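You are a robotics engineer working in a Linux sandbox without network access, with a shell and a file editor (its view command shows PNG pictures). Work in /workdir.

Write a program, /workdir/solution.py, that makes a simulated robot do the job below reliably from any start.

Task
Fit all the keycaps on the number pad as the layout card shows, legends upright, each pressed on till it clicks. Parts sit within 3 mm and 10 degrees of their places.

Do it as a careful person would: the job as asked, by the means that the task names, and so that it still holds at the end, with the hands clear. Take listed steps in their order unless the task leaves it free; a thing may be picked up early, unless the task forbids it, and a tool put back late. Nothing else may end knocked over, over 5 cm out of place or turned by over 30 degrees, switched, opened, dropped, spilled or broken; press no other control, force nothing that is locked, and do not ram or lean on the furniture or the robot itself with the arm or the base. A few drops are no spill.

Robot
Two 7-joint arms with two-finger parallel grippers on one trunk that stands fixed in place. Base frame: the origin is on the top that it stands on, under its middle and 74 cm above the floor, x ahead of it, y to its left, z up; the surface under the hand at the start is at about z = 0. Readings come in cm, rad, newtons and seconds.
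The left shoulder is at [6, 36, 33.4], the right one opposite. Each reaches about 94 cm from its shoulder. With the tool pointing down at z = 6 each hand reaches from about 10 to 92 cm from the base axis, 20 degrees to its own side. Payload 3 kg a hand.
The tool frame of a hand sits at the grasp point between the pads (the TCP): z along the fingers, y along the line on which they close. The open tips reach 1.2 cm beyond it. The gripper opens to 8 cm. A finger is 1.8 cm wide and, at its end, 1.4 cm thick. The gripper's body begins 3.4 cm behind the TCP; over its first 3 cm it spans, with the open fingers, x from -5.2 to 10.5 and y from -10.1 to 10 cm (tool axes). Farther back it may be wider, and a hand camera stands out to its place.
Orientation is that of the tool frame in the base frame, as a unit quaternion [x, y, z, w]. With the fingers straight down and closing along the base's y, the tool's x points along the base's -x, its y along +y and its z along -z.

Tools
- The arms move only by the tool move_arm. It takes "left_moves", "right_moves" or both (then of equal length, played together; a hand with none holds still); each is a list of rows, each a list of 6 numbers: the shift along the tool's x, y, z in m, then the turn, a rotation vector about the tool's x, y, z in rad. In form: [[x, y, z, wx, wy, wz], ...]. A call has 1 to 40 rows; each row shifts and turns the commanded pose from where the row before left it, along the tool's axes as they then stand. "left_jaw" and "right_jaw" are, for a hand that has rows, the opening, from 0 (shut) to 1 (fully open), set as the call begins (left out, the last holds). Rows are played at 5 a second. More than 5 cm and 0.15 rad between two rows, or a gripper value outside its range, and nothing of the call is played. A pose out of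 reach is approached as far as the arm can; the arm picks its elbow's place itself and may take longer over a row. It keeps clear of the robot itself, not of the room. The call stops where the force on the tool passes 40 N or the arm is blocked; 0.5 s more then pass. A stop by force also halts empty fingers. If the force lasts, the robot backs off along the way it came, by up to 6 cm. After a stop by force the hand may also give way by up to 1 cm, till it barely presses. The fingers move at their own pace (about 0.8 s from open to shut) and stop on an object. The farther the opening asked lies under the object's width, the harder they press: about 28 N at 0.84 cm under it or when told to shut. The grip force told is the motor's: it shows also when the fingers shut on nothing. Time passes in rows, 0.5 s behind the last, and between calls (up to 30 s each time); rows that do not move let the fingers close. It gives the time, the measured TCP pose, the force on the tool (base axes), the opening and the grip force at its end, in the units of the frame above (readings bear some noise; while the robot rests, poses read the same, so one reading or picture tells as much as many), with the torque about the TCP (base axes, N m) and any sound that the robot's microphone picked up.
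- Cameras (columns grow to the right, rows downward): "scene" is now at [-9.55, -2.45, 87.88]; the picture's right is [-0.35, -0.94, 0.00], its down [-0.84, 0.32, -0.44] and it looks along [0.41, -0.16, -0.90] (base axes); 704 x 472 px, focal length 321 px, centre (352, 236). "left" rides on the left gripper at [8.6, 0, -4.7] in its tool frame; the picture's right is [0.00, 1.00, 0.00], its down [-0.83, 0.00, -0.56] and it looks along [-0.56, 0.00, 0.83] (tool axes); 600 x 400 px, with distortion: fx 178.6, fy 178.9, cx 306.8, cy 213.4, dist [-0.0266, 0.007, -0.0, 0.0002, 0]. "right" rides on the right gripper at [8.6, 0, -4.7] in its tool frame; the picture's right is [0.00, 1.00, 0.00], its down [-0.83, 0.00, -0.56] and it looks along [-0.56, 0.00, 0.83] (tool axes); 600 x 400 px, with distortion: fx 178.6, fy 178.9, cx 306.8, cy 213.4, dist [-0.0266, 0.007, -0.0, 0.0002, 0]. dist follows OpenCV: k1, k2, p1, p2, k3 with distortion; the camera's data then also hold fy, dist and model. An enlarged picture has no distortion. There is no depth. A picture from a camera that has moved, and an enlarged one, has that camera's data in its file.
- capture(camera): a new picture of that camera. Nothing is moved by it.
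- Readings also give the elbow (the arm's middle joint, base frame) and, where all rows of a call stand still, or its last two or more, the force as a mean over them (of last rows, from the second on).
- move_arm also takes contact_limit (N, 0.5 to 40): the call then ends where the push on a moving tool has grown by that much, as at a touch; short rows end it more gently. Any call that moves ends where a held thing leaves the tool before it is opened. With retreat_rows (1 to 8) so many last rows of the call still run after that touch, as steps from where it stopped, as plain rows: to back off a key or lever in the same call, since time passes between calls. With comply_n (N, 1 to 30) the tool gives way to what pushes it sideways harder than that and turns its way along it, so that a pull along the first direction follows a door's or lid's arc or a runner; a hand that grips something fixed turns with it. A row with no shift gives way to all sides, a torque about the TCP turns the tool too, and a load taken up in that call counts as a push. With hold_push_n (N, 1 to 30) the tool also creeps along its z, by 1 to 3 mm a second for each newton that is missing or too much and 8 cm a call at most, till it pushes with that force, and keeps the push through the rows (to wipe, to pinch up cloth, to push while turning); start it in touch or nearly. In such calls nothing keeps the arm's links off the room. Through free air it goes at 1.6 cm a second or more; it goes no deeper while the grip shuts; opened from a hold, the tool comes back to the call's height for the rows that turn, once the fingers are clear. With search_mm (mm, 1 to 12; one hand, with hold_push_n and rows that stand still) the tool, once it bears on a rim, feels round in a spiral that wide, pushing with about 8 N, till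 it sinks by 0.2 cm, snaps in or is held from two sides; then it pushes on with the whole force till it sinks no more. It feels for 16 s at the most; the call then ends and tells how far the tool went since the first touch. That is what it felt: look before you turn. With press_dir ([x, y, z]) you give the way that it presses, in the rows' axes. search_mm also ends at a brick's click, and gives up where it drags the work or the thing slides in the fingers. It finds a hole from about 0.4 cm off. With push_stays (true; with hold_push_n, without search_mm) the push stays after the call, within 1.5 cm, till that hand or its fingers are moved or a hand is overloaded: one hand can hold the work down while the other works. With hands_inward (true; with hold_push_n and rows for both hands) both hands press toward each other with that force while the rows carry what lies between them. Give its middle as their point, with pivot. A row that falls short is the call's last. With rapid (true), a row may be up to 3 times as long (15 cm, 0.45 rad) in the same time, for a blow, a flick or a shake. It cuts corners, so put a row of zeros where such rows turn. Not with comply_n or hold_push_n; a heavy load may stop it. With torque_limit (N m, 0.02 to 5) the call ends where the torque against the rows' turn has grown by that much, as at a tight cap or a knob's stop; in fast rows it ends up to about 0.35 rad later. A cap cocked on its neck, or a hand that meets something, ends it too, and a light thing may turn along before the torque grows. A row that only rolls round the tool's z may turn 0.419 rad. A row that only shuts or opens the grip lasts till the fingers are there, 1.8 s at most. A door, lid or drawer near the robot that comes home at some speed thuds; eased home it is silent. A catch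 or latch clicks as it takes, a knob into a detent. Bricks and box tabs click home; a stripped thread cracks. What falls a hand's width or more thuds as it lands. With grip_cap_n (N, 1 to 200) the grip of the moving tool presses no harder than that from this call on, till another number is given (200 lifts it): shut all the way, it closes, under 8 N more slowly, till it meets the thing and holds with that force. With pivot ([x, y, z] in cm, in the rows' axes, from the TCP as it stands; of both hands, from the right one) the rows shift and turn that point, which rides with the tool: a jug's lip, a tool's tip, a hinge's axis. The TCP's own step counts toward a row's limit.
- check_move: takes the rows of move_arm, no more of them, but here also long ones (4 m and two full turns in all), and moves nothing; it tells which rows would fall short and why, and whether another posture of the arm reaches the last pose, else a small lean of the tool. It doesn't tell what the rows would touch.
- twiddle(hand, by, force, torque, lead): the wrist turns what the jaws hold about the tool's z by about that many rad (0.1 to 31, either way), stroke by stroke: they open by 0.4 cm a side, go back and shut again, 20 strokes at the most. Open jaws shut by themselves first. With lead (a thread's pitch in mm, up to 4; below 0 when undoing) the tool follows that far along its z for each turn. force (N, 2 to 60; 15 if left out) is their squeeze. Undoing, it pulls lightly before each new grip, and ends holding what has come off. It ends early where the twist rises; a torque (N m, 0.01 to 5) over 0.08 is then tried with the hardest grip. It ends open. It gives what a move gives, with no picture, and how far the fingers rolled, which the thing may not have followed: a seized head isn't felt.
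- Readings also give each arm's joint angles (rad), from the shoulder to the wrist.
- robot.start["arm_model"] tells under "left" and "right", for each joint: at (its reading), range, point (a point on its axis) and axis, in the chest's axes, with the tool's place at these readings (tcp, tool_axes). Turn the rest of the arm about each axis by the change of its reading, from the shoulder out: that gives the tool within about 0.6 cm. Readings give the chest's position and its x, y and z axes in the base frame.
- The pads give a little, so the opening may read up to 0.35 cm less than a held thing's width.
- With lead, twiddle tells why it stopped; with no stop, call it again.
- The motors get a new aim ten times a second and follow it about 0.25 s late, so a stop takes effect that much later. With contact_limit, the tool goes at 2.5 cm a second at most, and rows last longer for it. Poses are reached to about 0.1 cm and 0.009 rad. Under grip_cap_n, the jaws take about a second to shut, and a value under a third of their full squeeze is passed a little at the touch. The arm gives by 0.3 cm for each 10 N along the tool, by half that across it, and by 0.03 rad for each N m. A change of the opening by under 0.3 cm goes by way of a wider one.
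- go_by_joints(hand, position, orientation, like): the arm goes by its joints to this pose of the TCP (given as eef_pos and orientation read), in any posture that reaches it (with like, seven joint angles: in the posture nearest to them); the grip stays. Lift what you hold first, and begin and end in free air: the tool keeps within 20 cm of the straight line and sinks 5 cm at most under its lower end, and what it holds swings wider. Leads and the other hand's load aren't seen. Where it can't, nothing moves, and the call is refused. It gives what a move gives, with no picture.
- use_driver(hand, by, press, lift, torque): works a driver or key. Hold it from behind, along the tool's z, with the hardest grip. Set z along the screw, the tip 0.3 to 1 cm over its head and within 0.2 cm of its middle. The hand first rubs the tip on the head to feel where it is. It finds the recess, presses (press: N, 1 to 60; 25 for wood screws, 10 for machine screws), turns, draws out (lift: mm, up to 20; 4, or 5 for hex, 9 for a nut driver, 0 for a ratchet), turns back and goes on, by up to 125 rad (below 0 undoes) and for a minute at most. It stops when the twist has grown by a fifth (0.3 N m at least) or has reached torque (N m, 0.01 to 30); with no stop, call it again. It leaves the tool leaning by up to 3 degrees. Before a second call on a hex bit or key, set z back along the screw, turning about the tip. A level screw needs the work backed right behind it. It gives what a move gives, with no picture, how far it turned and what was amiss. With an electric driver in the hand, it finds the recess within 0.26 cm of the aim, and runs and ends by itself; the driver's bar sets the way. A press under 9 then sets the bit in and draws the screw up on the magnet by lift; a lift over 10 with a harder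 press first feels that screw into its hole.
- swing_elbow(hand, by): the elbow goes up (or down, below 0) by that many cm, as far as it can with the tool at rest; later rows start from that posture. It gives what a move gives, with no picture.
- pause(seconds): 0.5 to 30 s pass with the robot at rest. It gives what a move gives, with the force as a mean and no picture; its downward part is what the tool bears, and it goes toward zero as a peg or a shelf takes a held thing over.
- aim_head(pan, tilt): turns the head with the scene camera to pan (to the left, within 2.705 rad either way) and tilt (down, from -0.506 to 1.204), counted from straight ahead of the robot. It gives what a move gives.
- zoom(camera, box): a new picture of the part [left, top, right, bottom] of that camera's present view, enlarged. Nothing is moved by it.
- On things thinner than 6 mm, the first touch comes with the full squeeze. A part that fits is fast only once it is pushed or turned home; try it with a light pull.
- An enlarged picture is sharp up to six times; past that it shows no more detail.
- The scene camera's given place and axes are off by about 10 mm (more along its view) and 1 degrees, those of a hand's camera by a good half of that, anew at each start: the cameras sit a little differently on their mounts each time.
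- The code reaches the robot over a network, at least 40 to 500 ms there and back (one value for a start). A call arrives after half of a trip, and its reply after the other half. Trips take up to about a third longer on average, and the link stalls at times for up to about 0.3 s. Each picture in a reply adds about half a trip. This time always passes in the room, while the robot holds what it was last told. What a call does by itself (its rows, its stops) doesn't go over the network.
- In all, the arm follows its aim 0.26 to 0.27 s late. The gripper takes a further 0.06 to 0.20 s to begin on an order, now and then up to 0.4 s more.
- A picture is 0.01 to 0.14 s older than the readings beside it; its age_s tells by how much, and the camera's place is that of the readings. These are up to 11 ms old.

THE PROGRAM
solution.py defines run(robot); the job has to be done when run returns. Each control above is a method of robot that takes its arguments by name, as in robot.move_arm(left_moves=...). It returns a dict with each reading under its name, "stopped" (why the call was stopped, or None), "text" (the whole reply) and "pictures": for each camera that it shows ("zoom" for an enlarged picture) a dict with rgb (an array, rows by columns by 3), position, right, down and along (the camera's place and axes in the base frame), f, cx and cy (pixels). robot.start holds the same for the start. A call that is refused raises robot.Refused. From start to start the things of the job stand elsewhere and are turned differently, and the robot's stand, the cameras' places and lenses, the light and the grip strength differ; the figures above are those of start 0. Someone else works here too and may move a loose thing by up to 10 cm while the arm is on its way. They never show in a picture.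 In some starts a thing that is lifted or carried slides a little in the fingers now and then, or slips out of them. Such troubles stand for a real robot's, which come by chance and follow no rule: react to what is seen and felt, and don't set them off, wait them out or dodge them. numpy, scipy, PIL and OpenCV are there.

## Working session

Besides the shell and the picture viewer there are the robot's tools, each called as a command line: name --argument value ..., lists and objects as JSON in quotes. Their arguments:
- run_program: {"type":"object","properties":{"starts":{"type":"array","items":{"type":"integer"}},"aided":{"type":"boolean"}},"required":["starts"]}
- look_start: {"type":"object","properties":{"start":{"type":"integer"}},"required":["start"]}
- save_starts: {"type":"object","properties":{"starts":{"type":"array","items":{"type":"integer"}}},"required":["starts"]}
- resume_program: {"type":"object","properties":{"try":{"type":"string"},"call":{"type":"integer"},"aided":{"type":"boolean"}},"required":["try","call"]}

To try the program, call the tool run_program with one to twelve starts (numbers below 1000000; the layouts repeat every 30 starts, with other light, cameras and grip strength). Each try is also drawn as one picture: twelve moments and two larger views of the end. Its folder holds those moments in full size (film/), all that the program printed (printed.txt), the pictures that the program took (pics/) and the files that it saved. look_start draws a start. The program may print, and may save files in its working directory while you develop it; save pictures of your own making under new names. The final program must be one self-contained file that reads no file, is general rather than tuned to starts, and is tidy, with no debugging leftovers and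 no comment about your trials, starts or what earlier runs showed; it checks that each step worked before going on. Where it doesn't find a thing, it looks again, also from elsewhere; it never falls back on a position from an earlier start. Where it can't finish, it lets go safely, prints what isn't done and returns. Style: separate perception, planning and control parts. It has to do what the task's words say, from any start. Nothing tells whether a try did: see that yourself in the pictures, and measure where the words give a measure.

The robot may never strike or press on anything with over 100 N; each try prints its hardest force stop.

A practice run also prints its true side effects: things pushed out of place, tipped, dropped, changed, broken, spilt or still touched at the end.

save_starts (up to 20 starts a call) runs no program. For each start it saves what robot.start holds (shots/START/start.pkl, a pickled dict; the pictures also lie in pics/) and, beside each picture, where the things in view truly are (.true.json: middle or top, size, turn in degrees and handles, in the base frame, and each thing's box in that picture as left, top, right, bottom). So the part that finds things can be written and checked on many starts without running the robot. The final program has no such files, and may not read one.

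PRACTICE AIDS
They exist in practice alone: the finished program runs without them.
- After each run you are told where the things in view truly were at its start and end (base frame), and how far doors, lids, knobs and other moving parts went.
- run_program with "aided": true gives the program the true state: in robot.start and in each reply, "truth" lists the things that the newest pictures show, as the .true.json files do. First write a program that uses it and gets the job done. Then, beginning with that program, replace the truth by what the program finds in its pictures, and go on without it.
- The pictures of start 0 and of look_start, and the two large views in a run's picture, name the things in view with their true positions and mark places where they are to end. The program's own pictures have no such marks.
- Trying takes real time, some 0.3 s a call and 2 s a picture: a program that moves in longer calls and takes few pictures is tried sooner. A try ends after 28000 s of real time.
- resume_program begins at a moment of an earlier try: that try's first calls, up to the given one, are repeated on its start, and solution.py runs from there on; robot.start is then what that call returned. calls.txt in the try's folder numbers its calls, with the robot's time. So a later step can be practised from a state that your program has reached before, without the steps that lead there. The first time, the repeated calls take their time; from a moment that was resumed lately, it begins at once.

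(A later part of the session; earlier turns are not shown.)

```bash
cd /workdir; cat src/p0.py src/p1.py
```

```text
"""Fit the keycaps on the number pad as the layout card shows.

Lengths are in cm and angles in degrees, in the robot's base frame, unless a name says otherwise.
"""
import re
from contextlib import suppress
from dataclasses import dataclass, replace
from itertools import product

import cv2
import numpy as np
from scipy.optimize import least_squares, linear_sum_assignment
from scipy.spatial.transform import Rotation

# ======================================================================================
# The parts
# ======================================================================================

KEY_PITCH = 1.905
# Each key's first column and row, width and height on the pad's grid of 4 by 5.
GRID = ([(c, r, 1, 1) for r in range(4) for c in range(3)]
        + [(3, 0, 1, 1), (3, 1, 1, 2), (3, 3, 1, 2), (0, 4, 2, 1), (2, 4, 1, 1)])
# Each key's middle in the pad's frame: x to the right, y toward the name.
KEY_XY = KEY_PITCH * np.array([(c + w / 2 - 2, 2.5 - r - h / 2) for c, r, w, h in GRID])
KEYS = range(len(GRID))
CAP_BASE, CAP_TOP, CAP_HEIGHT = 1.8, 1.33, 1.14
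TRAY_SIDE, TRAY_FLOOR = 18.0, 0.4


def spin(yaw):
    return Rotation.from_euler('z', yaw, degrees=True)


def wrap(angle, period=360):
    return (angle + period / 2) % period - period / 2


# ======================================================================================
# Perception
# ======================================================================================

class View:
    """A picture with its pinhole camera; `error` corrects the camera's stated mounting."""

    def __init__(self, picture, error=None):
        self.picture = picture
        self.rgb = np.asarray(picture['rgb'])[..., :3]
        self.centre = np.array([picture['cx'], picture['cy']], float)
        self.correct(np.zeros(7) if error is None else error)
        self.grey = cv2.GaussianBlur(self.rgb.mean(2).astype(np.float32), (0, 0), 0.7)
        self._tints = None

    def correct(self, error):
        """error: shift and turn (rad) in the camera's axes, then the focal length's share."""
        axes = np.array([self.picture[k] for k in ('right', 'down', 'along')], float).T
        self.position = np.array(self.picture['position']) + axes @ error[:3]
        self.axes = axes @ Rotation.from_rotvec(error[3:6]).as_matrix()
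        self.f = self.picture['f'] * (1 + error[6])
        return self

    def project(self, points):
        local = (np.asarray(points) - self.position) @ self.axes
        return local[..., :2] / np.maximum(local[..., 2:], 0.1) * self.f + self.centre

    def locate(self, pixels, z):
        """Where the pixels' rays meet the level z."""
        flat = (np.asarray(pixels, float) - self.centre) / self.f
        rays = np.concatenate([flat, np.ones_like(flat[..., :1])], -1) @ self.axes.T
        return self.position + rays * (z - self.position[2]) / np.minimum(rays[..., 2:], -0.02)

    def scale(self, point):
        """Pixels to the cm at a point."""
        return self.f / np.linalg.norm(point - self.position)

    def shows(self, points, border=2):
        pixels = self.project(points)
        return np.all((pixels > border) & (pixels < np.array(self.rgb.shape[1::-1]) - border), -1)

    def sample(self, image, points):
        pixels = self.project(points).astype(np.float32)
        return cv2.remap(image, pixels[..., 0], pixels[..., 1], cv2.INTER_LINEAR)

    @property
    def tints(self):
        """Redness, blueness and brightness as logarithms, against the work top's grey."""
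        if self._tints is None:
            log = np.log(cv2.GaussianBlur(self.rgb.astype(np.float32), (0, 0), 1.0) + 5)
            tints = np.dstack([log[..., 0] - log[..., 1], log[..., 2] - log[..., 1], log.mean(2)])
            rows, columns = np.mgrid[:tints.shape[0]:6, :tints.shape[1]:6]
            ground = self.locate(np.dstack([columns, rows]), 0)
            on_top = (abs(ground[..., 0] - 25) < 21) & (abs(ground[..., 1]) < 42)
            grey = tints[::6, ::6][on_top] if on_top.sum() > 200 else tints.reshape(-1, 3)
            self._tints = tints - np.median(grey, 0).astype(np.float32)
        return self._tints

    def colours(self):
        """Masks of the three colours that the caps come in."""
        red, blue = self.tints[..., 0], self.tints[..., 1]
        return {'teal': red < -0.25,
                'orange': (red > 0.35) & (blue < -0.15),
                'cream': (red - blue > 0.11) & (red < 0.25) & (red > -0.05) & (blue > -0.5)}


def blobs(mask, least=8):
    """The outlines of a mask's patches."""
    outlines = cv2.findContours(mask.astype(np.uint8), cv2.RETR_CCOMP, cv2.CHAIN_APPROX_NONE)
    if not outlines[0]:
        return []
    return [o[:, 0] for o, link in zip(outlines[0], outlines[1][0])
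            if link[3] < 0 and cv2.contourArea(o) >= least]


def middle(outline):
    moments = cv2.moments(cv2.convexHull(outline.astype(np.float32)))
    return np.array([moments['m10'], moments['m01']]) / max(moments['m00'], 1e-9)


def area(view, outline, z):
    """An outline's area in square cm, if it lies at the level z."""
    return cv2.contourArea(view.locate(cv2.convexHull(outline)[:, 0], z)[:, :2].astype(np.float32))


def opened(mask, size):
    return cv2.morphologyEx(mask.astype(np.uint8), cv2.MORPH_OPEN, np.ones((size, size), np.uint8))


def closed(mask, size):
    return cv2.morphologyEx(mask.astype(np.uint8), cv2.MORPH_CLOSE, np.ones((size, size), np.uint8))


# ---- the layout card -----------------------------------------------------------------

TILE_SCALE = 1.24  # a cm of a cap's top, measured on the card's tiles at the pad's own size
FACE_CELL, FACE_CELLS = 0.03, np.arange(-19, 20)
SHADING = np.linalg.qr(np.transpose([np.outer(FACE_CELLS ** i, FACE_CELLS ** j).ravel()
                                     for i in range(4) for j in range(4 - i)]))[0].astype(np.float32)
LEGIBLE = 0.72


@dataclass
class Legend:
    colour: str
    pattern: np.ndarray


def patterns(picture):
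    """Each piece of a picture that is as large as a cap's face, rid of shading, as a unit vector."""
    soft = cv2.GaussianBlur(picture - picture.mean(), (0, 0), 1.0)
    pieces = np.lib.stride_tricks.sliding_window_view(soft, [len(FACE_CELLS)] * 2).reshape(-1, len(SHADING))
    pieces = pieces - pieces @ SHADING @ SHADING.T
    return pieces / (np.linalg.norm(pieces, axis=1, keepdims=True) + 1)


def face_grid(key, margin):
    """Points on the printed part of a cap's top (a long cap's first square), as a picture."""
    reach = np.arange(FACE_CELLS[0] - margin, FACE_CELLS[-1] + margin + 1) * FACE_CELL
    x, y = np.meshgrid(reach, -reach)
    extra = cap_size(key)
    return np.dstack([x - extra[0] / 2, y + extra[1] / 2, np.full_like(x, CAP_HEIGHT)])


def find_chart(view):
    """The picture box round the card's chart of keys: the largest teal patch with orange."""
    colours = view.colours()
    best = None
    for outline in blobs(closed(colours['teal'] | colours['orange'], 5), 150):
        x, y, w, h = cv2.boundingRect(outline)
        teal, orange = (colours[c][y:y + h, x:x + w].sum() for c in ('teal', 'orange'))
        if 0.15 * teal < orange < 0.5 * teal and 0.8 < h / w < 1.7 and (best is None or teal > best[0]):
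            best = teal, (x - 0.1 * w, y - 0.1 * h, x + 1.1 * w, y + 1.1 * h)


def match_grid(seen):
    """The warp from the pad's frame to the tiles' middles, each key's tile, and the worst gap in pixels."""
    fits = []
    for roll in range(-36, 37, 12):
        guess = spin(roll).apply(np.insert(KEY_XY * [1, -1], 2, 0, 1))[:, :2]
        guess = (guess - guess.mean(0)) / guess.std(0) * seen.std(0) + seen.mean(0)
        for _ in range(4):
            order = linear_sum_assignment(np.linalg.norm(guess[:, None] - seen, axis=2) ** 2)[1]
            warp = cv2.findHomography(KEY_XY, seen[order])[0]
            guess = cv2.perspectiveTransform(KEY_XY[None], warp)[0]
        fits.append((warp, order, np.abs(guess - seen[order]).max()))
    return min(fits, key=lambda fit: fit[2])


def read_chart(view):
    """The look of every key, from a view that the chart fills; None if it can't be read."""
    box = find_chart(view)
    if box is None:
        return None
    light, colours = view.tints[..., 2], view.colours()
    dyed = colours['teal'] | colours['orange']
    colours['cream'] = (light > np.median(light[colours['teal']]) + 0.5) & ~dyed
    inside = light > cv2.medianBlur(light, 5) - 0.04
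    tiles = [(cv2.contourArea(cv2.convexHull(o)), middle(o), colour)
             for colour, mask in colours.items() for o in blobs(opened(mask & inside, 3), 300)]
    size = (box[2] - box[0]) * (box[3] - box[1]) / 36
    tiles = [t for t in tiles if 0.3 * size < t[0] < 2.8 * size
             and box[0] < t[1][0] < box[2] and box[1] < t[1][1] < box[3]]
    if len(tiles) < len(GRID):
        return None
    warp, order, gap = match_grid(np.array([t[1] for t in tiles]))
    if gap > 0.08 * np.sqrt(size):
        return None
    legends = []
    for key in KEYS:
        face = face_grid(key, 0)[..., :2]
        corner = cap_size(key) / 2 * [-1, 1]
        pixels = cv2.perspectiveTransform(KEY_XY[key] + corner + TILE_SCALE * (face - corner), warp)
        tile = cv2.remap(view.grey, pixels.astype(np.float32), None, cv2.INTER_LINEAR)
        legends.append(Legend(tiles[order[key]][2], patterns(tile)[0]))
    return legends


# ---- keycaps -------------------------------------------------------------------------

def cap_size(key):
    """A cap's extra length along its x and y, over that of a square one."""
    return KEY_PITCH * (np.array(GRID[key][2:]) - 1.0)


def rounded_square(side, extra, radius, z):
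    angles = np.radians([q + a for q in (0, 90, 180, 270) for a in (1, 30, 60, 89)])
    arc = np.c_[np.cos(angles), np.sin(angles)]
    return np.c_[np.sign(arc) * ((side + extra) / 2 - radius) + radius * arc, np.full(len(arc), z)]


def cap_shape(extra):
    """Points whose hull is a cap, about the middle of its base."""
    return np.vstack([rounded_square(CAP_BASE, extra, 0.11, 0), rounded_square(CAP_TOP, extra, 0.2, CAP_HEIGHT)])


def outside(pixels, corners):
    """How far the pixels lie outside the corners' hull."""
    hull = corners[cv2.convexHull(corners.astype(np.float32), returnPoints=False)[:, 0]]
    edges = np.roll(hull, -1, 0) - hull
    normals = np.c_[edges[:, 1], -edges[:, 0]] / (np.linalg.norm(edges, axis=1)[:, None] + 1e-9)
    return (pixels @ normals.T - (hull * normals).sum(1)).max(1)


def trace(view, outline):
    """A patch's outline anew, halfway between its own colour and that round it."""
    x, y, w, h = cv2.boundingRect(outline)
    pad = max(6, min(w, h) // 4)
    x0, y0 = max(x - pad, 0), max(y - pad, 0)
    tints = view.tints[y0:y + h + pad, x0:x + w + pad]
    patch = cv2.fillConvexPoly(np.zeros(tints.shape[:2], np.uint8), cv2.convexHull(outline - [x0, y0]), 1)
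    near = cv2.dilate(patch, np.ones((pad, pad), np.uint8))
    if near.all():
        return outline
    own, ground = np.median(tints[patch > 0], 0), np.median(tints[near == 0], 0)
    way = (own - ground)[:2]
    share = (tints[..., :2] - ground[:2]) @ way / (way @ way + 1e-6)
    core = cv2.erode(patch, np.ones((pad, pad), np.uint8))
    found = blobs(opened(((share > 0.5) & (near > 0) & (tints[..., 2] > own[2] - 0.9)) | (core > 0), 3))
    return max(found, key=cv2.contourArea) + [x0, y0] if found else outline


@dataclass
class Cap:
    """A cap's pose (the middle of its base, and its turn); if it stands upright, also its outline in a view."""
    key: int
    position: np.ndarray
    turn: Rotation
    sighting: tuple = None

    @property
    def yaw(self):
        """Taken from the more level one of its x and y."""
        x, y = self.turn.apply([[1, 0, 0], [0, 1, 0]])
        return np.degrees(np.arctan2(x[1], x[0]) if abs(x[2]) <= abs(y[2]) else np.arctan2(-y[0], y[1]))

    @property
    def middle(self):
        return self.place([0, 0, CAP_HEIGHT / 2])

    @property
    def points(self):
        return self.place(cap_shape(cap_size(self.key)))

    def place(self, points):
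        points = np.asarray(points, float)
        return self.turn.apply(points.reshape(-1, 3)).reshape(points.shape) + self.position


def read_legend(view, cap, legend, margin=4):
    """How well the cap's top bears the legend (up to 1), and where that puts the cap."""
    scores = patterns(view.sample(view.grey, cap.place(face_grid(cap.key, margin)))) @ legend.pattern
    row, column = divmod(scores.argmax(), 2 * margin + 1)
    return scores.max(), cap.place(np.array([column - margin, margin - row, 0]) * FACE_CELL)


def shows_cap(view, cap, legends):
    """Whether the view shows that very cap, just where it is thought to be."""
    score, position = read_legend(view, cap, legends[cap.key], margin=12)
    rival = max(read_legend(view, replace(cap, position=position), legend)[0] for legend in legends)
    return score > max(LEGIBLE, rival - 0.03) and np.linalg.norm(position - cap.position) < 0.17


def cap_outlines(view, colour):
    """Outlines of the patches of that colour that are as large as a cap."""
    scale = view.scale(view.locate(np.array(view.rgb.shape[1::-1]) / 2, 0.6))
    coloured = view.colours()[colour]
    mask = closed(opened(coloured, 2), max(3, int(0.3 * scale)))
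    for patch in blobs(mask):
        if cv2.contourArea(patch) < 14 * scale ** 2:
            cv2.fillPoly(mask, [patch], 1)
    outlines = []
    for patch in blobs(opened(mask, max(3, int(0.3 * scale))), 0.4 * scale ** 2):
        if 1.2 < area(view, patch, 0.6) < 14 and view.shows(view.locate(patch, 0.6), 3).all():
            if coloured[cv2.fillPoly(np.zeros_like(mask), [patch], 1) > 0].mean() > 0.6:
                outlines.append(trace(view, patch))
    return outlines


def fit_cap(cap):
    """The cap, shifted and turned on its level till it fills its outline; and the misfit in cm."""
    view, outline = cap.sighting
    outline, scale = outline[::max(1, len(outline) // 80)].astype(float), view.scale(cap.middle)
    shape = cap_shape(cap_size(cap.key))

    def moved(change):
        return replace(cap, position=cap.position + np.r_[change[:2], 0], turn=spin(change[2]) * cap.turn)

    def misfit(change):
        bleed = change[3]
        return np.r_[outside(outline, view.project(moved(change).place(shape))) / scale - bleed, 2 * bleed]

    fit = least_squares(misfit, np.zeros(4), loss='cauchy', f_scale=0.04, x_scale='jac', max_nfev=30, ftol=1e-4)
    return moved(fit.x), np.percentile(np.abs(fit.fun), 70)


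def fit_upright(view, outline, key):
    """An upright cap of that key's size in an outline; which way its legend faces is left open."""
    level = TRAY_FLOOR / 2
    centre, sides, angle = cv2.minAreaRect(view.locate(outline, level + 0.45)[:, :2].astype(np.float32))
    extra = cap_size(key)
    if (sides[0] > sides[1]) != (extra[0] > extra[1]):
        angle += 90
    return min((fit_cap(Cap(key, np.r_[centre, level], spin(angle + off), (view, outline)))
                for off in ((0,) if extra.any() else (0, 45))), key=lambda fit: fit[1])


def best_reading(view, cap, key, legends):
    """A fitted cap taken for that key: its score, and its pose with the legend's way up."""
    same = np.array_equal(cap_size(key), cap_size(cap.key))
    quarters = range(4) if not cap_size(key).any() else (0, 2) if same else (1, 3)
    trials = [replace(cap, key=key, turn=spin(cap.yaw + 90 * q)) for q in quarters]
    return max(((read_legend(view, trial, legends[key])[0], trial) for trial in trials), key=lambda r: r[0])


def read_outline(view, outline, colour, legends):
    """For an outline that an upright cap fills, a square one if possible: its readings as each such key."""
    for long in (False, True):
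        alike = [key for key in KEYS if legends[key].colour == colour and cap_size(key).any() == long]
        cap, misfit = fit_upright(view, outline, alike[0]) if alike else (None, np.inf)
        if misfit < 0.12:
            return {key: best_reading(view, cap, key, legends) for key in alike}
    return {}


def find_caps(views, legends, keys):
    """The upright caps of those keys that the views show, by key."""
    spots = []
    for view, colour in product(views, {legends[key].colour for key in keys}):
        for outline in cap_outlines(view, colour):
            readings = read_outline(view, outline, colour, legends)
            if readings:
                score, cap = max(readings.values(), key=lambda reading: reading[0])
                spots.append((score, cap.position, readings))
    distinct = []
    for spot in sorted(spots, key=lambda spot: -spot[0]):
        if spot[0] > LEGIBLE and all(np.linalg.norm(spot[1] - other[1]) > 1.2 for other in distinct):
            distinct.append(spot)
    scores = np.array([[spot[2].get(k, [0])[0] for k in KEYS] for spot in distinct]).reshape(-1, len(KEYS))
    return {key: distinct[i][2][key][1] for i, key in zip(*linear_sum_assignment(-scores))
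            if key in keys and scores[i, key] > max(LEGIBLE, distinct[i][0] - 0.04)}
```

```bash
cd /workdir; cat src/p1b.py src/p1c.py
```

```text
# ---- the number pad ------------------------------------------------------------------

STEM_LEVEL = 2.3
SEATED_LEVEL, RESTING_LEVEL = 2.24, 2.4  # a cap's base: clicked home, and loose on its stem
SEATED_TOP = SEATED_LEVEL + CAP_HEIGHT
PRESSED_TOP = SEATED_TOP - 0.35  # at the end of the key's travel


@dataclass
class Frame:
    """The place and turn of something that lies flat."""
    x: float
    y: float
    yaw: float

    def place(self, local, z):
        local = np.asarray(local, float)
        return spin(self.yaw).apply(np.insert(local, 2, z, -1)) + [self.x, self.y, 0]


class Pad(Frame):
    def cap(self, key, level=SEATED_LEVEL):
        return Cap(key, self.place(KEY_XY[key], level), spin(self.yaw))

    @property
    def points(self):
        """The corners of the room that it takes up with its caps."""
        return np.vstack([self.place([[x, y] for x in (-4.5, 4.5) for y in (-5.4, 6.3)], z) for z in (0, SEATED_TOP)])


def stem_mask(view):
    return (view.tints[..., 0] > 0.4) & (view.tints[..., 1] > -0.22)


def find_pad(views, covers, region):
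    """The pad's rough pose in an area (x0, x1, y0, y1); covers: the colours of the caps on it."""
    cell = 0.2
    xs, ys = np.arange(region[0] - 6, region[1] + 6, cell), np.arange(region[2] - 6, region[3] + 6, cell)
    ground = np.dstack([*np.meshgrid(xs, ys, indexing='ij'), np.zeros((len(xs), len(ys)))])
    maps = {}
    for view in views:
        for colour, mask in dict(view.colours(), stem=stem_mask(view)).items():
            level = STEM_LEVEL if colour == 'stem' else SEATED_TOP
            seen = view.sample(mask.astype(np.float32), ground + [0, 0, level])
            maps[colour] = np.maximum(maps.get(colour, 0), seen)
    for colour in maps:
        maps[colour] = cv2.GaussianBlur(maps[colour], (0, 0), 1.2 if colour == 'stem' else 2.5)
    maps['stem'] = np.minimum(2.2 * maps['stem'], 1.2)
    edge = int(6 / cell)
    best = 0, None
    for yaw in range(-180, 180, 3):
        shifts = np.round(Pad(0, 0, yaw).place(KEY_XY, 0)[:, :2] / cell).astype(int) + edge
        score = sum(maps[covers.get(key, 'stem')][i:len(xs) - 2 * edge + i, j:len(ys) - 2 * edge + j]
                    for key, (i, j) in enumerate(shifts))
        i, j = np.unravel_index(score.argmax(), score.shape)
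        if score[i, j] > best[0]:
            best = score[i, j], Pad(xs[i + edge], ys[j + edge], yaw)
    return best[1] if best[0] > 8 else None


def see_stems(view, pad, keys, reach=0.7):
    """The pixels of those keys' bare stems that lie near where the pad would have them."""
    scale = view.scale(pad.place([0, 0], STEM_LEVEL))
    found = [o for o in blobs(closed(stem_mask(view), max(1, int(0.12 * scale))))
             if 0.1 < area(view, o, STEM_LEVEL) < 0.8]
    if not found:
        return {}
    pixels = np.array([middle(o) for o in found])
    places = view.locate(pixels, STEM_LEVEL)
    seen = {}
    for key in keys:
        gaps = np.linalg.norm(places - pad.place(KEY_XY[key], STEM_LEVEL), axis=1)
        if gaps.min() < reach:
            seen[key] = pixels[gaps.argmin()]
    return seen


def track_pad(view, pad, seated, legends, in_the_way):
    """The pad's exact pose from its stems and seated caps, with the keys seen; None if it has gone.

    in_the_way: points whose hull hides a part of the picture.
    """
    screen = view.project(in_the_way)

    def visible(key):
        point = pad.place(KEY_XY[key], SEATED_TOP if key in seated else STEM_LEVEL)
        ray, scale = view.position - point, view.scale(point)
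        return (view.shows(point, 0.8 * scale) and outside(view.project(point[None]), screen)[0] > 0.4 * scale
                and np.hypot(*ray[:2]) < 0.9 * ray[2])

    expected = [key for key in KEYS if visible(key)]
    stems = see_stems(view, pad, [key for key in expected if key not in seated])
    marks = {key: (view.locate(pixel, STEM_LEVEL), 1.0) for key, pixel in stems.items()}
    for key in set(expected) & set(seated):
        score, position = read_legend(view, pad.cap(key), legends[key], margin=16)
        if score > LEGIBLE:
            marks[key] = position, 0.3
    if not marks or len(marks) < 0.65 * len(expected):
        return None, []

    def misfit(change):
        trial = Pad(*(change + [pad.x, pad.y, pad.yaw]))
        gaps = [weight * (place - trial.place(KEY_XY[key], 0))[:2] for key, (place, weight) in marks.items()]
        return np.r_[np.ravel(gaps), 0.02 * change]

    change = least_squares(misfit, np.zeros(3), loss='soft_l1', f_scale=0.03).x
    return Pad(*(change + [pad.x, pad.y, pad.yaw])), list(marks)


def calibrate(sightings, pad):
    """A hand camera's mounting error and the pad's pose, from stems seen from several sides."""
    spread = np.array([1.0] * 3 + [0.02] * 3 + [0.0002])

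    def misfit(numbers):
        trial = Pad(*(numbers[7:10] + [pad.x, pad.y, pad.yaw]))
        gaps = [view.correct(numbers[:7]).locate(list(stems.values()), STEM_LEVEL)
                - trial.place(KEY_XY[list(stems)], STEM_LEVEL) for view, stems in sightings]
        return np.r_[np.vstack(gaps)[:, :2].ravel(), 0.02 * numbers[:7] / spread]

    fit = least_squares(misfit, np.zeros(10), loss='soft_l1', f_scale=0.03, x_scale='jac')
    return fit.x[:7], Pad(*(fit.x[7:] + [pad.x, pad.y, pad.yaw])), np.median(np.abs(misfit(fit.x)))


# ---- the rest of the work top --------------------------------------------------------

def rectangles(view, masks):
    """The pose and the sides of each large, oblong patch that one of the masks covers on the work top."""
    cell = 0.25
    xs, ys = np.arange(4, 58, cell), np.arange(-66, 66, cell)
    ground = np.dstack([*np.meshgrid(xs, ys), np.full((len(ys), len(xs)), 0.6)])
    for mask in masks:
        patches = opened(closed(view.sample(mask.astype(np.float32), ground) > 0.5, 3), 3)
        for outline in blobs(opened(cv2.fillPoly(patches, blobs(patches), 1), 13), 50 / cell ** 2):
            (x, y), sides, angle = cv2.minAreaRect((outline * cell + [xs[0], ys[0]]).astype(np.float32))
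            if cv2.contourArea(outline) * cell ** 2 > 0.75 * np.prod(sides):
                yield Frame(x, y, angle), np.array(sides)


def find_flat_things(view, pad):
    """The dark square trays; and the boards with another job's parts on them, each with its sides."""
    red, blue, light = np.moveaxis(view.tints, 2, 0)
    dark = [opened(light < -darkness, 3) for darkness in (0.45, 0.35, 0.6, 0.8, 0.25)]
    pale = [(red - blue > warmth) & (light > 0) | (abs(red - blue) > 0.2) for warmth in (0.035, 0.06)]
    found = [(abs(sides - TRAY_SIDE).max() <= 1.3, frame, sides) for frame, sides in rectangles(view, dark + pale)]
    trays, boards = [], []
    for is_tray, frame, sides in sorted(found, key=lambda patch: -np.inf if patch[0] else -patch[2].prod()):
        if all(np.hypot(frame.x - other.x, frame.y - other.y) > 8 for other in trays + [pad] + [b for b, _ in boards]):
            if is_tray:
                trays.append(frame)
            elif 20 < frame.x < 48 and sides.min() < TRAY_SIDE - 2 and sides.max() < 25:
                boards.append((frame, sides))
    return trays, boards


def find_tents(view):
    """The ends of the front foot of every folded card that stands behind the work."""
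    tints = view.tints
    warmth = tints[..., 0] - tints[..., 1]
    paper = (warmth + 0.35 * tints[..., 2] > 0.11) | (abs(warmth) > 0.08)
    rows, columns = np.mgrid[:paper.shape[0], :paper.shape[1]]
    ground = view.locate(np.dstack([columns, rows]), 0)
    behind = (abs(ground[..., 0] - 55) < 13) & (ground[..., 1] > -42) & (ground[..., 1] < 75)
    feet = []
    for outline in blobs(opened(closed(paper & behind, 4), 4), 500):
        hull = cv2.convexHull(view.locate(outline, 0)[:, :2].astype(np.float32))
        corners = cv2.approxPolyDP(hull, 1.0, True)[:, 0]
        edges = [(a, b) for a, b in zip(corners, np.roll(corners, -1, 0))
                 if abs(a[1] - b[1]) > max(10, 1.5 * abs(a[0] - b[0]))]
        if edges:
            foot = min(edges, key=lambda edge: edge[0][0] + edge[1][0])
            feet.append(np.array(sorted(foot, key=lambda end: end[1]), float))
    return feet


class SceneMap:
    """Turns places that the scene camera gives into true ones, learnt from the hands' cameras."""

    def __init__(self):
        self.seen, self.true = [], []
        self.terms = np.zeros((3, 2))

    @staticmethod
    def basis(points):
        return np.insert((np.asarray(points)[..., :2] - [28, 0]) / 100, 2, 1, -1)

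    def __call__(self, points):
        return np.asarray(points)[..., :2] + self.basis(points) @ self.terms

    def learn(self, seen, true):
        self.seen.append(seen[:2])
        self.true.append(true[:2])
        basis = self.basis(self.seen)
        self.terms = np.linalg.solve(basis.T @ basis + 0.006 * np.eye(3),
                                     basis.T @ (np.array(self.true) - self.seen))


# ---- caps that have tumbled ----------------------------------------------------------

# A cap's edges by their corners (four of the base, four of the top) and the faces that meet there.
EDGES = np.array([edge for i, j in ((0, 1), (1, 2), (2, 3), (3, 0))
                  for edge in ((i, j, i, 4), (i + 4, j + 4, i, 5), (j, j + 4, i, j))])
FACE_NORMALS = np.array([[0, -1, 0.2], [1, 0, 0.2], [0, 1, 0.2], [-1, 0, 0.2], [0, 0, -1], [0, 0, 1]], np.float32)
BEARINGS = 12
STRAY_MISFIT = 0.58


def cap_corners(key):
    """A cap's corners, about its middle."""
    signs = np.array([[-1, -1], [1, -1], [1, 1], [-1, 1]])
    return np.vstack([np.c_[signs * (side + cap_size(key)) / 2, np.full(4, z * CAP_HEIGHT)]
                      for side, z in ((CAP_BASE - 0.04, -0.5), (CAP_TOP, 0.5))]).astype(np.float32)


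class Clues:
    """For every pixel of a view, how far (in cm) it is to a colour and to an edge of each bearing."""

    def __init__(self, view, colour, point):
        self.view, scale = view, view.scale(point)
        mask = closed(opened(view.colours()[colour], 3), int(0.3 * scale))
        self.to_colour = cv2.distanceTransform(1 - mask, cv2.DIST_L2, 3) / scale
        tints = cv2.GaussianBlur(view.tints * np.float32([1, 1, 2]), (0, 0), 0.025 * scale)
        dx, dy = (cv2.Sobel(tints, cv2.CV_32F, *order) for order in ((1, 0), (0, 1)))
        strongest = (dx ** 2 + dy ** 2).argmax(2)[..., None]
        dx, dy = (np.take_along_axis(d, strongest, 2)[..., 0] for d in (dx, dy))
        grain = np.median(np.hypot(dx, dy))
        edges = cv2.Canny(*(np.int16(np.clip(100 * d / grain, -2e4, 2e4)) for d in (dx, dy)), 200, 350, L2gradient=True)
        bearing = np.degrees(np.arctan2(dy, dx)) + 90
        self.to_edge = np.array([cv2.distanceTransform(
            np.uint8((edges == 0) | (abs(wrap(bearing - 180 * b / BEARINGS, 180)) > 17)), cv2.DIST_L2, 3)
            for b in range(BEARINGS)]) / np.float32(scale)

    def index(self, pixels):
        pixels = np.clip(pixels + 0.5, 0, np.array(self.to_colour.shape[::-1]) - 1).astype(int)
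        return pixels[..., 1], pixels[..., 0]

    def misfit(self, corners, middles, turns, slack):
        """For many poses of a cap at once: from 0, where its edges and colour are all there, up to 2."""
        pixels = self.view.project(middles[:, None] + corners @ turns.transpose(0, 2, 1)).astype(np.float32)
        facing = ((self.view.position - middles)[:, None] @ turns)[:, 0] @ FACE_NORMALS.T > 0.8
        starts, spans = pixels[:, EDGES[:, 0]], pixels[:, EDGES[:, 1]] - pixels[:, EDGES[:, 0]]
        weights = (facing[:, EDGES[:, 2]] | facing[:, EDGES[:, 3]]) * np.hypot(spans[..., 0], spans[..., 1])
        bearings = np.round(np.arctan2(spans[..., 1], spans[..., 0]) * BEARINGS / np.pi).astype(int) % BEARINGS
        gaps = sum(np.minimum(self.to_edge[(bearings, *self.index(starts + share * spans))], slack)
                   for share in (0.2, 0.5, 0.8)) / 3
        inner = 0.85 * pixels + 0.15 * pixels.mean(1, keepdims=True)
        off_colour = np.minimum(self.to_colour[self.index(inner)], slack).mean(1)
        return ((gaps * weights).sum(1) / weights.sum(1) + off_colour) / slack


def odd_spots(view, colours, known):
    """Where the view shows one of the colours on something that is not known (as a set of points)."""
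    masks = view.colours()
    mask = opened(np.any([masks[colour] for colour in colours], 0), 2)
    for points in known:
        hull = cv2.convexHull(view.project(points).astype(np.int32))
        cv2.fillConvexPoly(mask, hull, 0)
        cv2.polylines(mask, [hull], True, 0, 1 + int(0.8 * view.scale(points.mean(0))))
    return [view.locate(middle(outline), 0.7) for outline in blobs(opened(closed(mask, 3), 3))
            if 0.7 < area(view, outline, 0.7) < 14]


def uncovered(view, pad, seated, legends):
    """The legends and bare stems that a view shows on the pad, each with the room round it that must be empty."""
    marks = [(view.locate(pixel, STEM_LEVEL), 0.5) for pixel in see_stems(view, pad, set(KEYS) - seated).values()]
    for key in seated:
        cap = pad.cap(key)
        score, position = read_legend(view, cap, legends[key], margin=10)
        if score > 0.82:
            marks.append((replace(cap, position=position).place(face_grid(key, 0).mean((0, 1))), 0.9))
    return marks


def hides(view, marks, points):
    """For each point, whether a cap there would hide one of the marks from the view."""
    hidden, pixels = np.zeros(len(points), bool), view.project(points)
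    for mark, room in marks:
        near = np.linalg.norm(pixels - view.project(mark), axis=1) < room * view.scale(mark)
        hidden |= near & (points[:, 2] > mark[2])
    return hidden


def find_stray(views, key, colour, places, free):
    """A cap of that key's size and colour, lying in any way with its middle near one of the places.

    Gives the cap and its misfit; the search narrows a crowd of random poses down to the best one.
    free: tells for points whether a cap's middle could be there.
    """
    clues, corners = [Clues(view, colour, places.mean(0)) for view in views], cap_corners(key)
    rim = 0.35 * np.vstack([np.eye(3), -np.eye(3)])
    coloured = sum(clue.to_colour[clue.index(clue.view.project(places[:, None] + rim))].max(1) < 0.1 for clue in clues)
    places = places[(coloured >= len(clues) - 1) & free(places + [0, 0, 0.1])]
    if not len(places):
        return None, np.inf

    def misfits(middles, turns, slack):
        parts = [slice(first, first + 5000) for first in range(0, len(middles), 5000)]
        return np.concatenate([np.mean([clue.misfit(corners, middles[part], turns[part], slack) for clue in clues], 0)
                               + ~free(middles[part]) for part in parts])

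    random = np.random.default_rng(0)
    count = int(np.clip(60 * len(places), 30000, 250000))
    middles = places[random.integers(len(places), size=count)] + random.uniform(-0.1, 0.1, (count, 3))
    turns = Rotation.from_quat(random.normal(size=(count, 4))).as_matrix()
    for crowd, slack, rounds in ((4000, 0.35, 12), (1000, 0.22, 25), (200, 0.14, 40), (40, 0.1, 80)):
        scores = misfits(middles, turns, slack)
        best = np.argsort(scores)[:crowd]
        middles, turns, scores = middles[best], turns[best], scores[best]
        for _ in range(rounds):
            stride = slack * random.uniform(0.05, 0.6, (len(best), 1))
            shifted = middles + stride * random.normal(size=middles.shape)
            turned = Rotation.from_rotvec(1.3 * stride * random.normal(size=middles.shape)).as_matrix() @ turns
            trial = misfits(shifted, turned, slack)
            better = trial < scores
            middles[better], turns[better], scores[better] = shifted[better], turned[better], trial[better]
    turn = Rotation.from_matrix(turns[scores.argmin()])
    return Cap(key, middles[scores.argmin()] - turn.apply([0, 0, CAP_HEIGHT / 2]), turn), scores.min()
```

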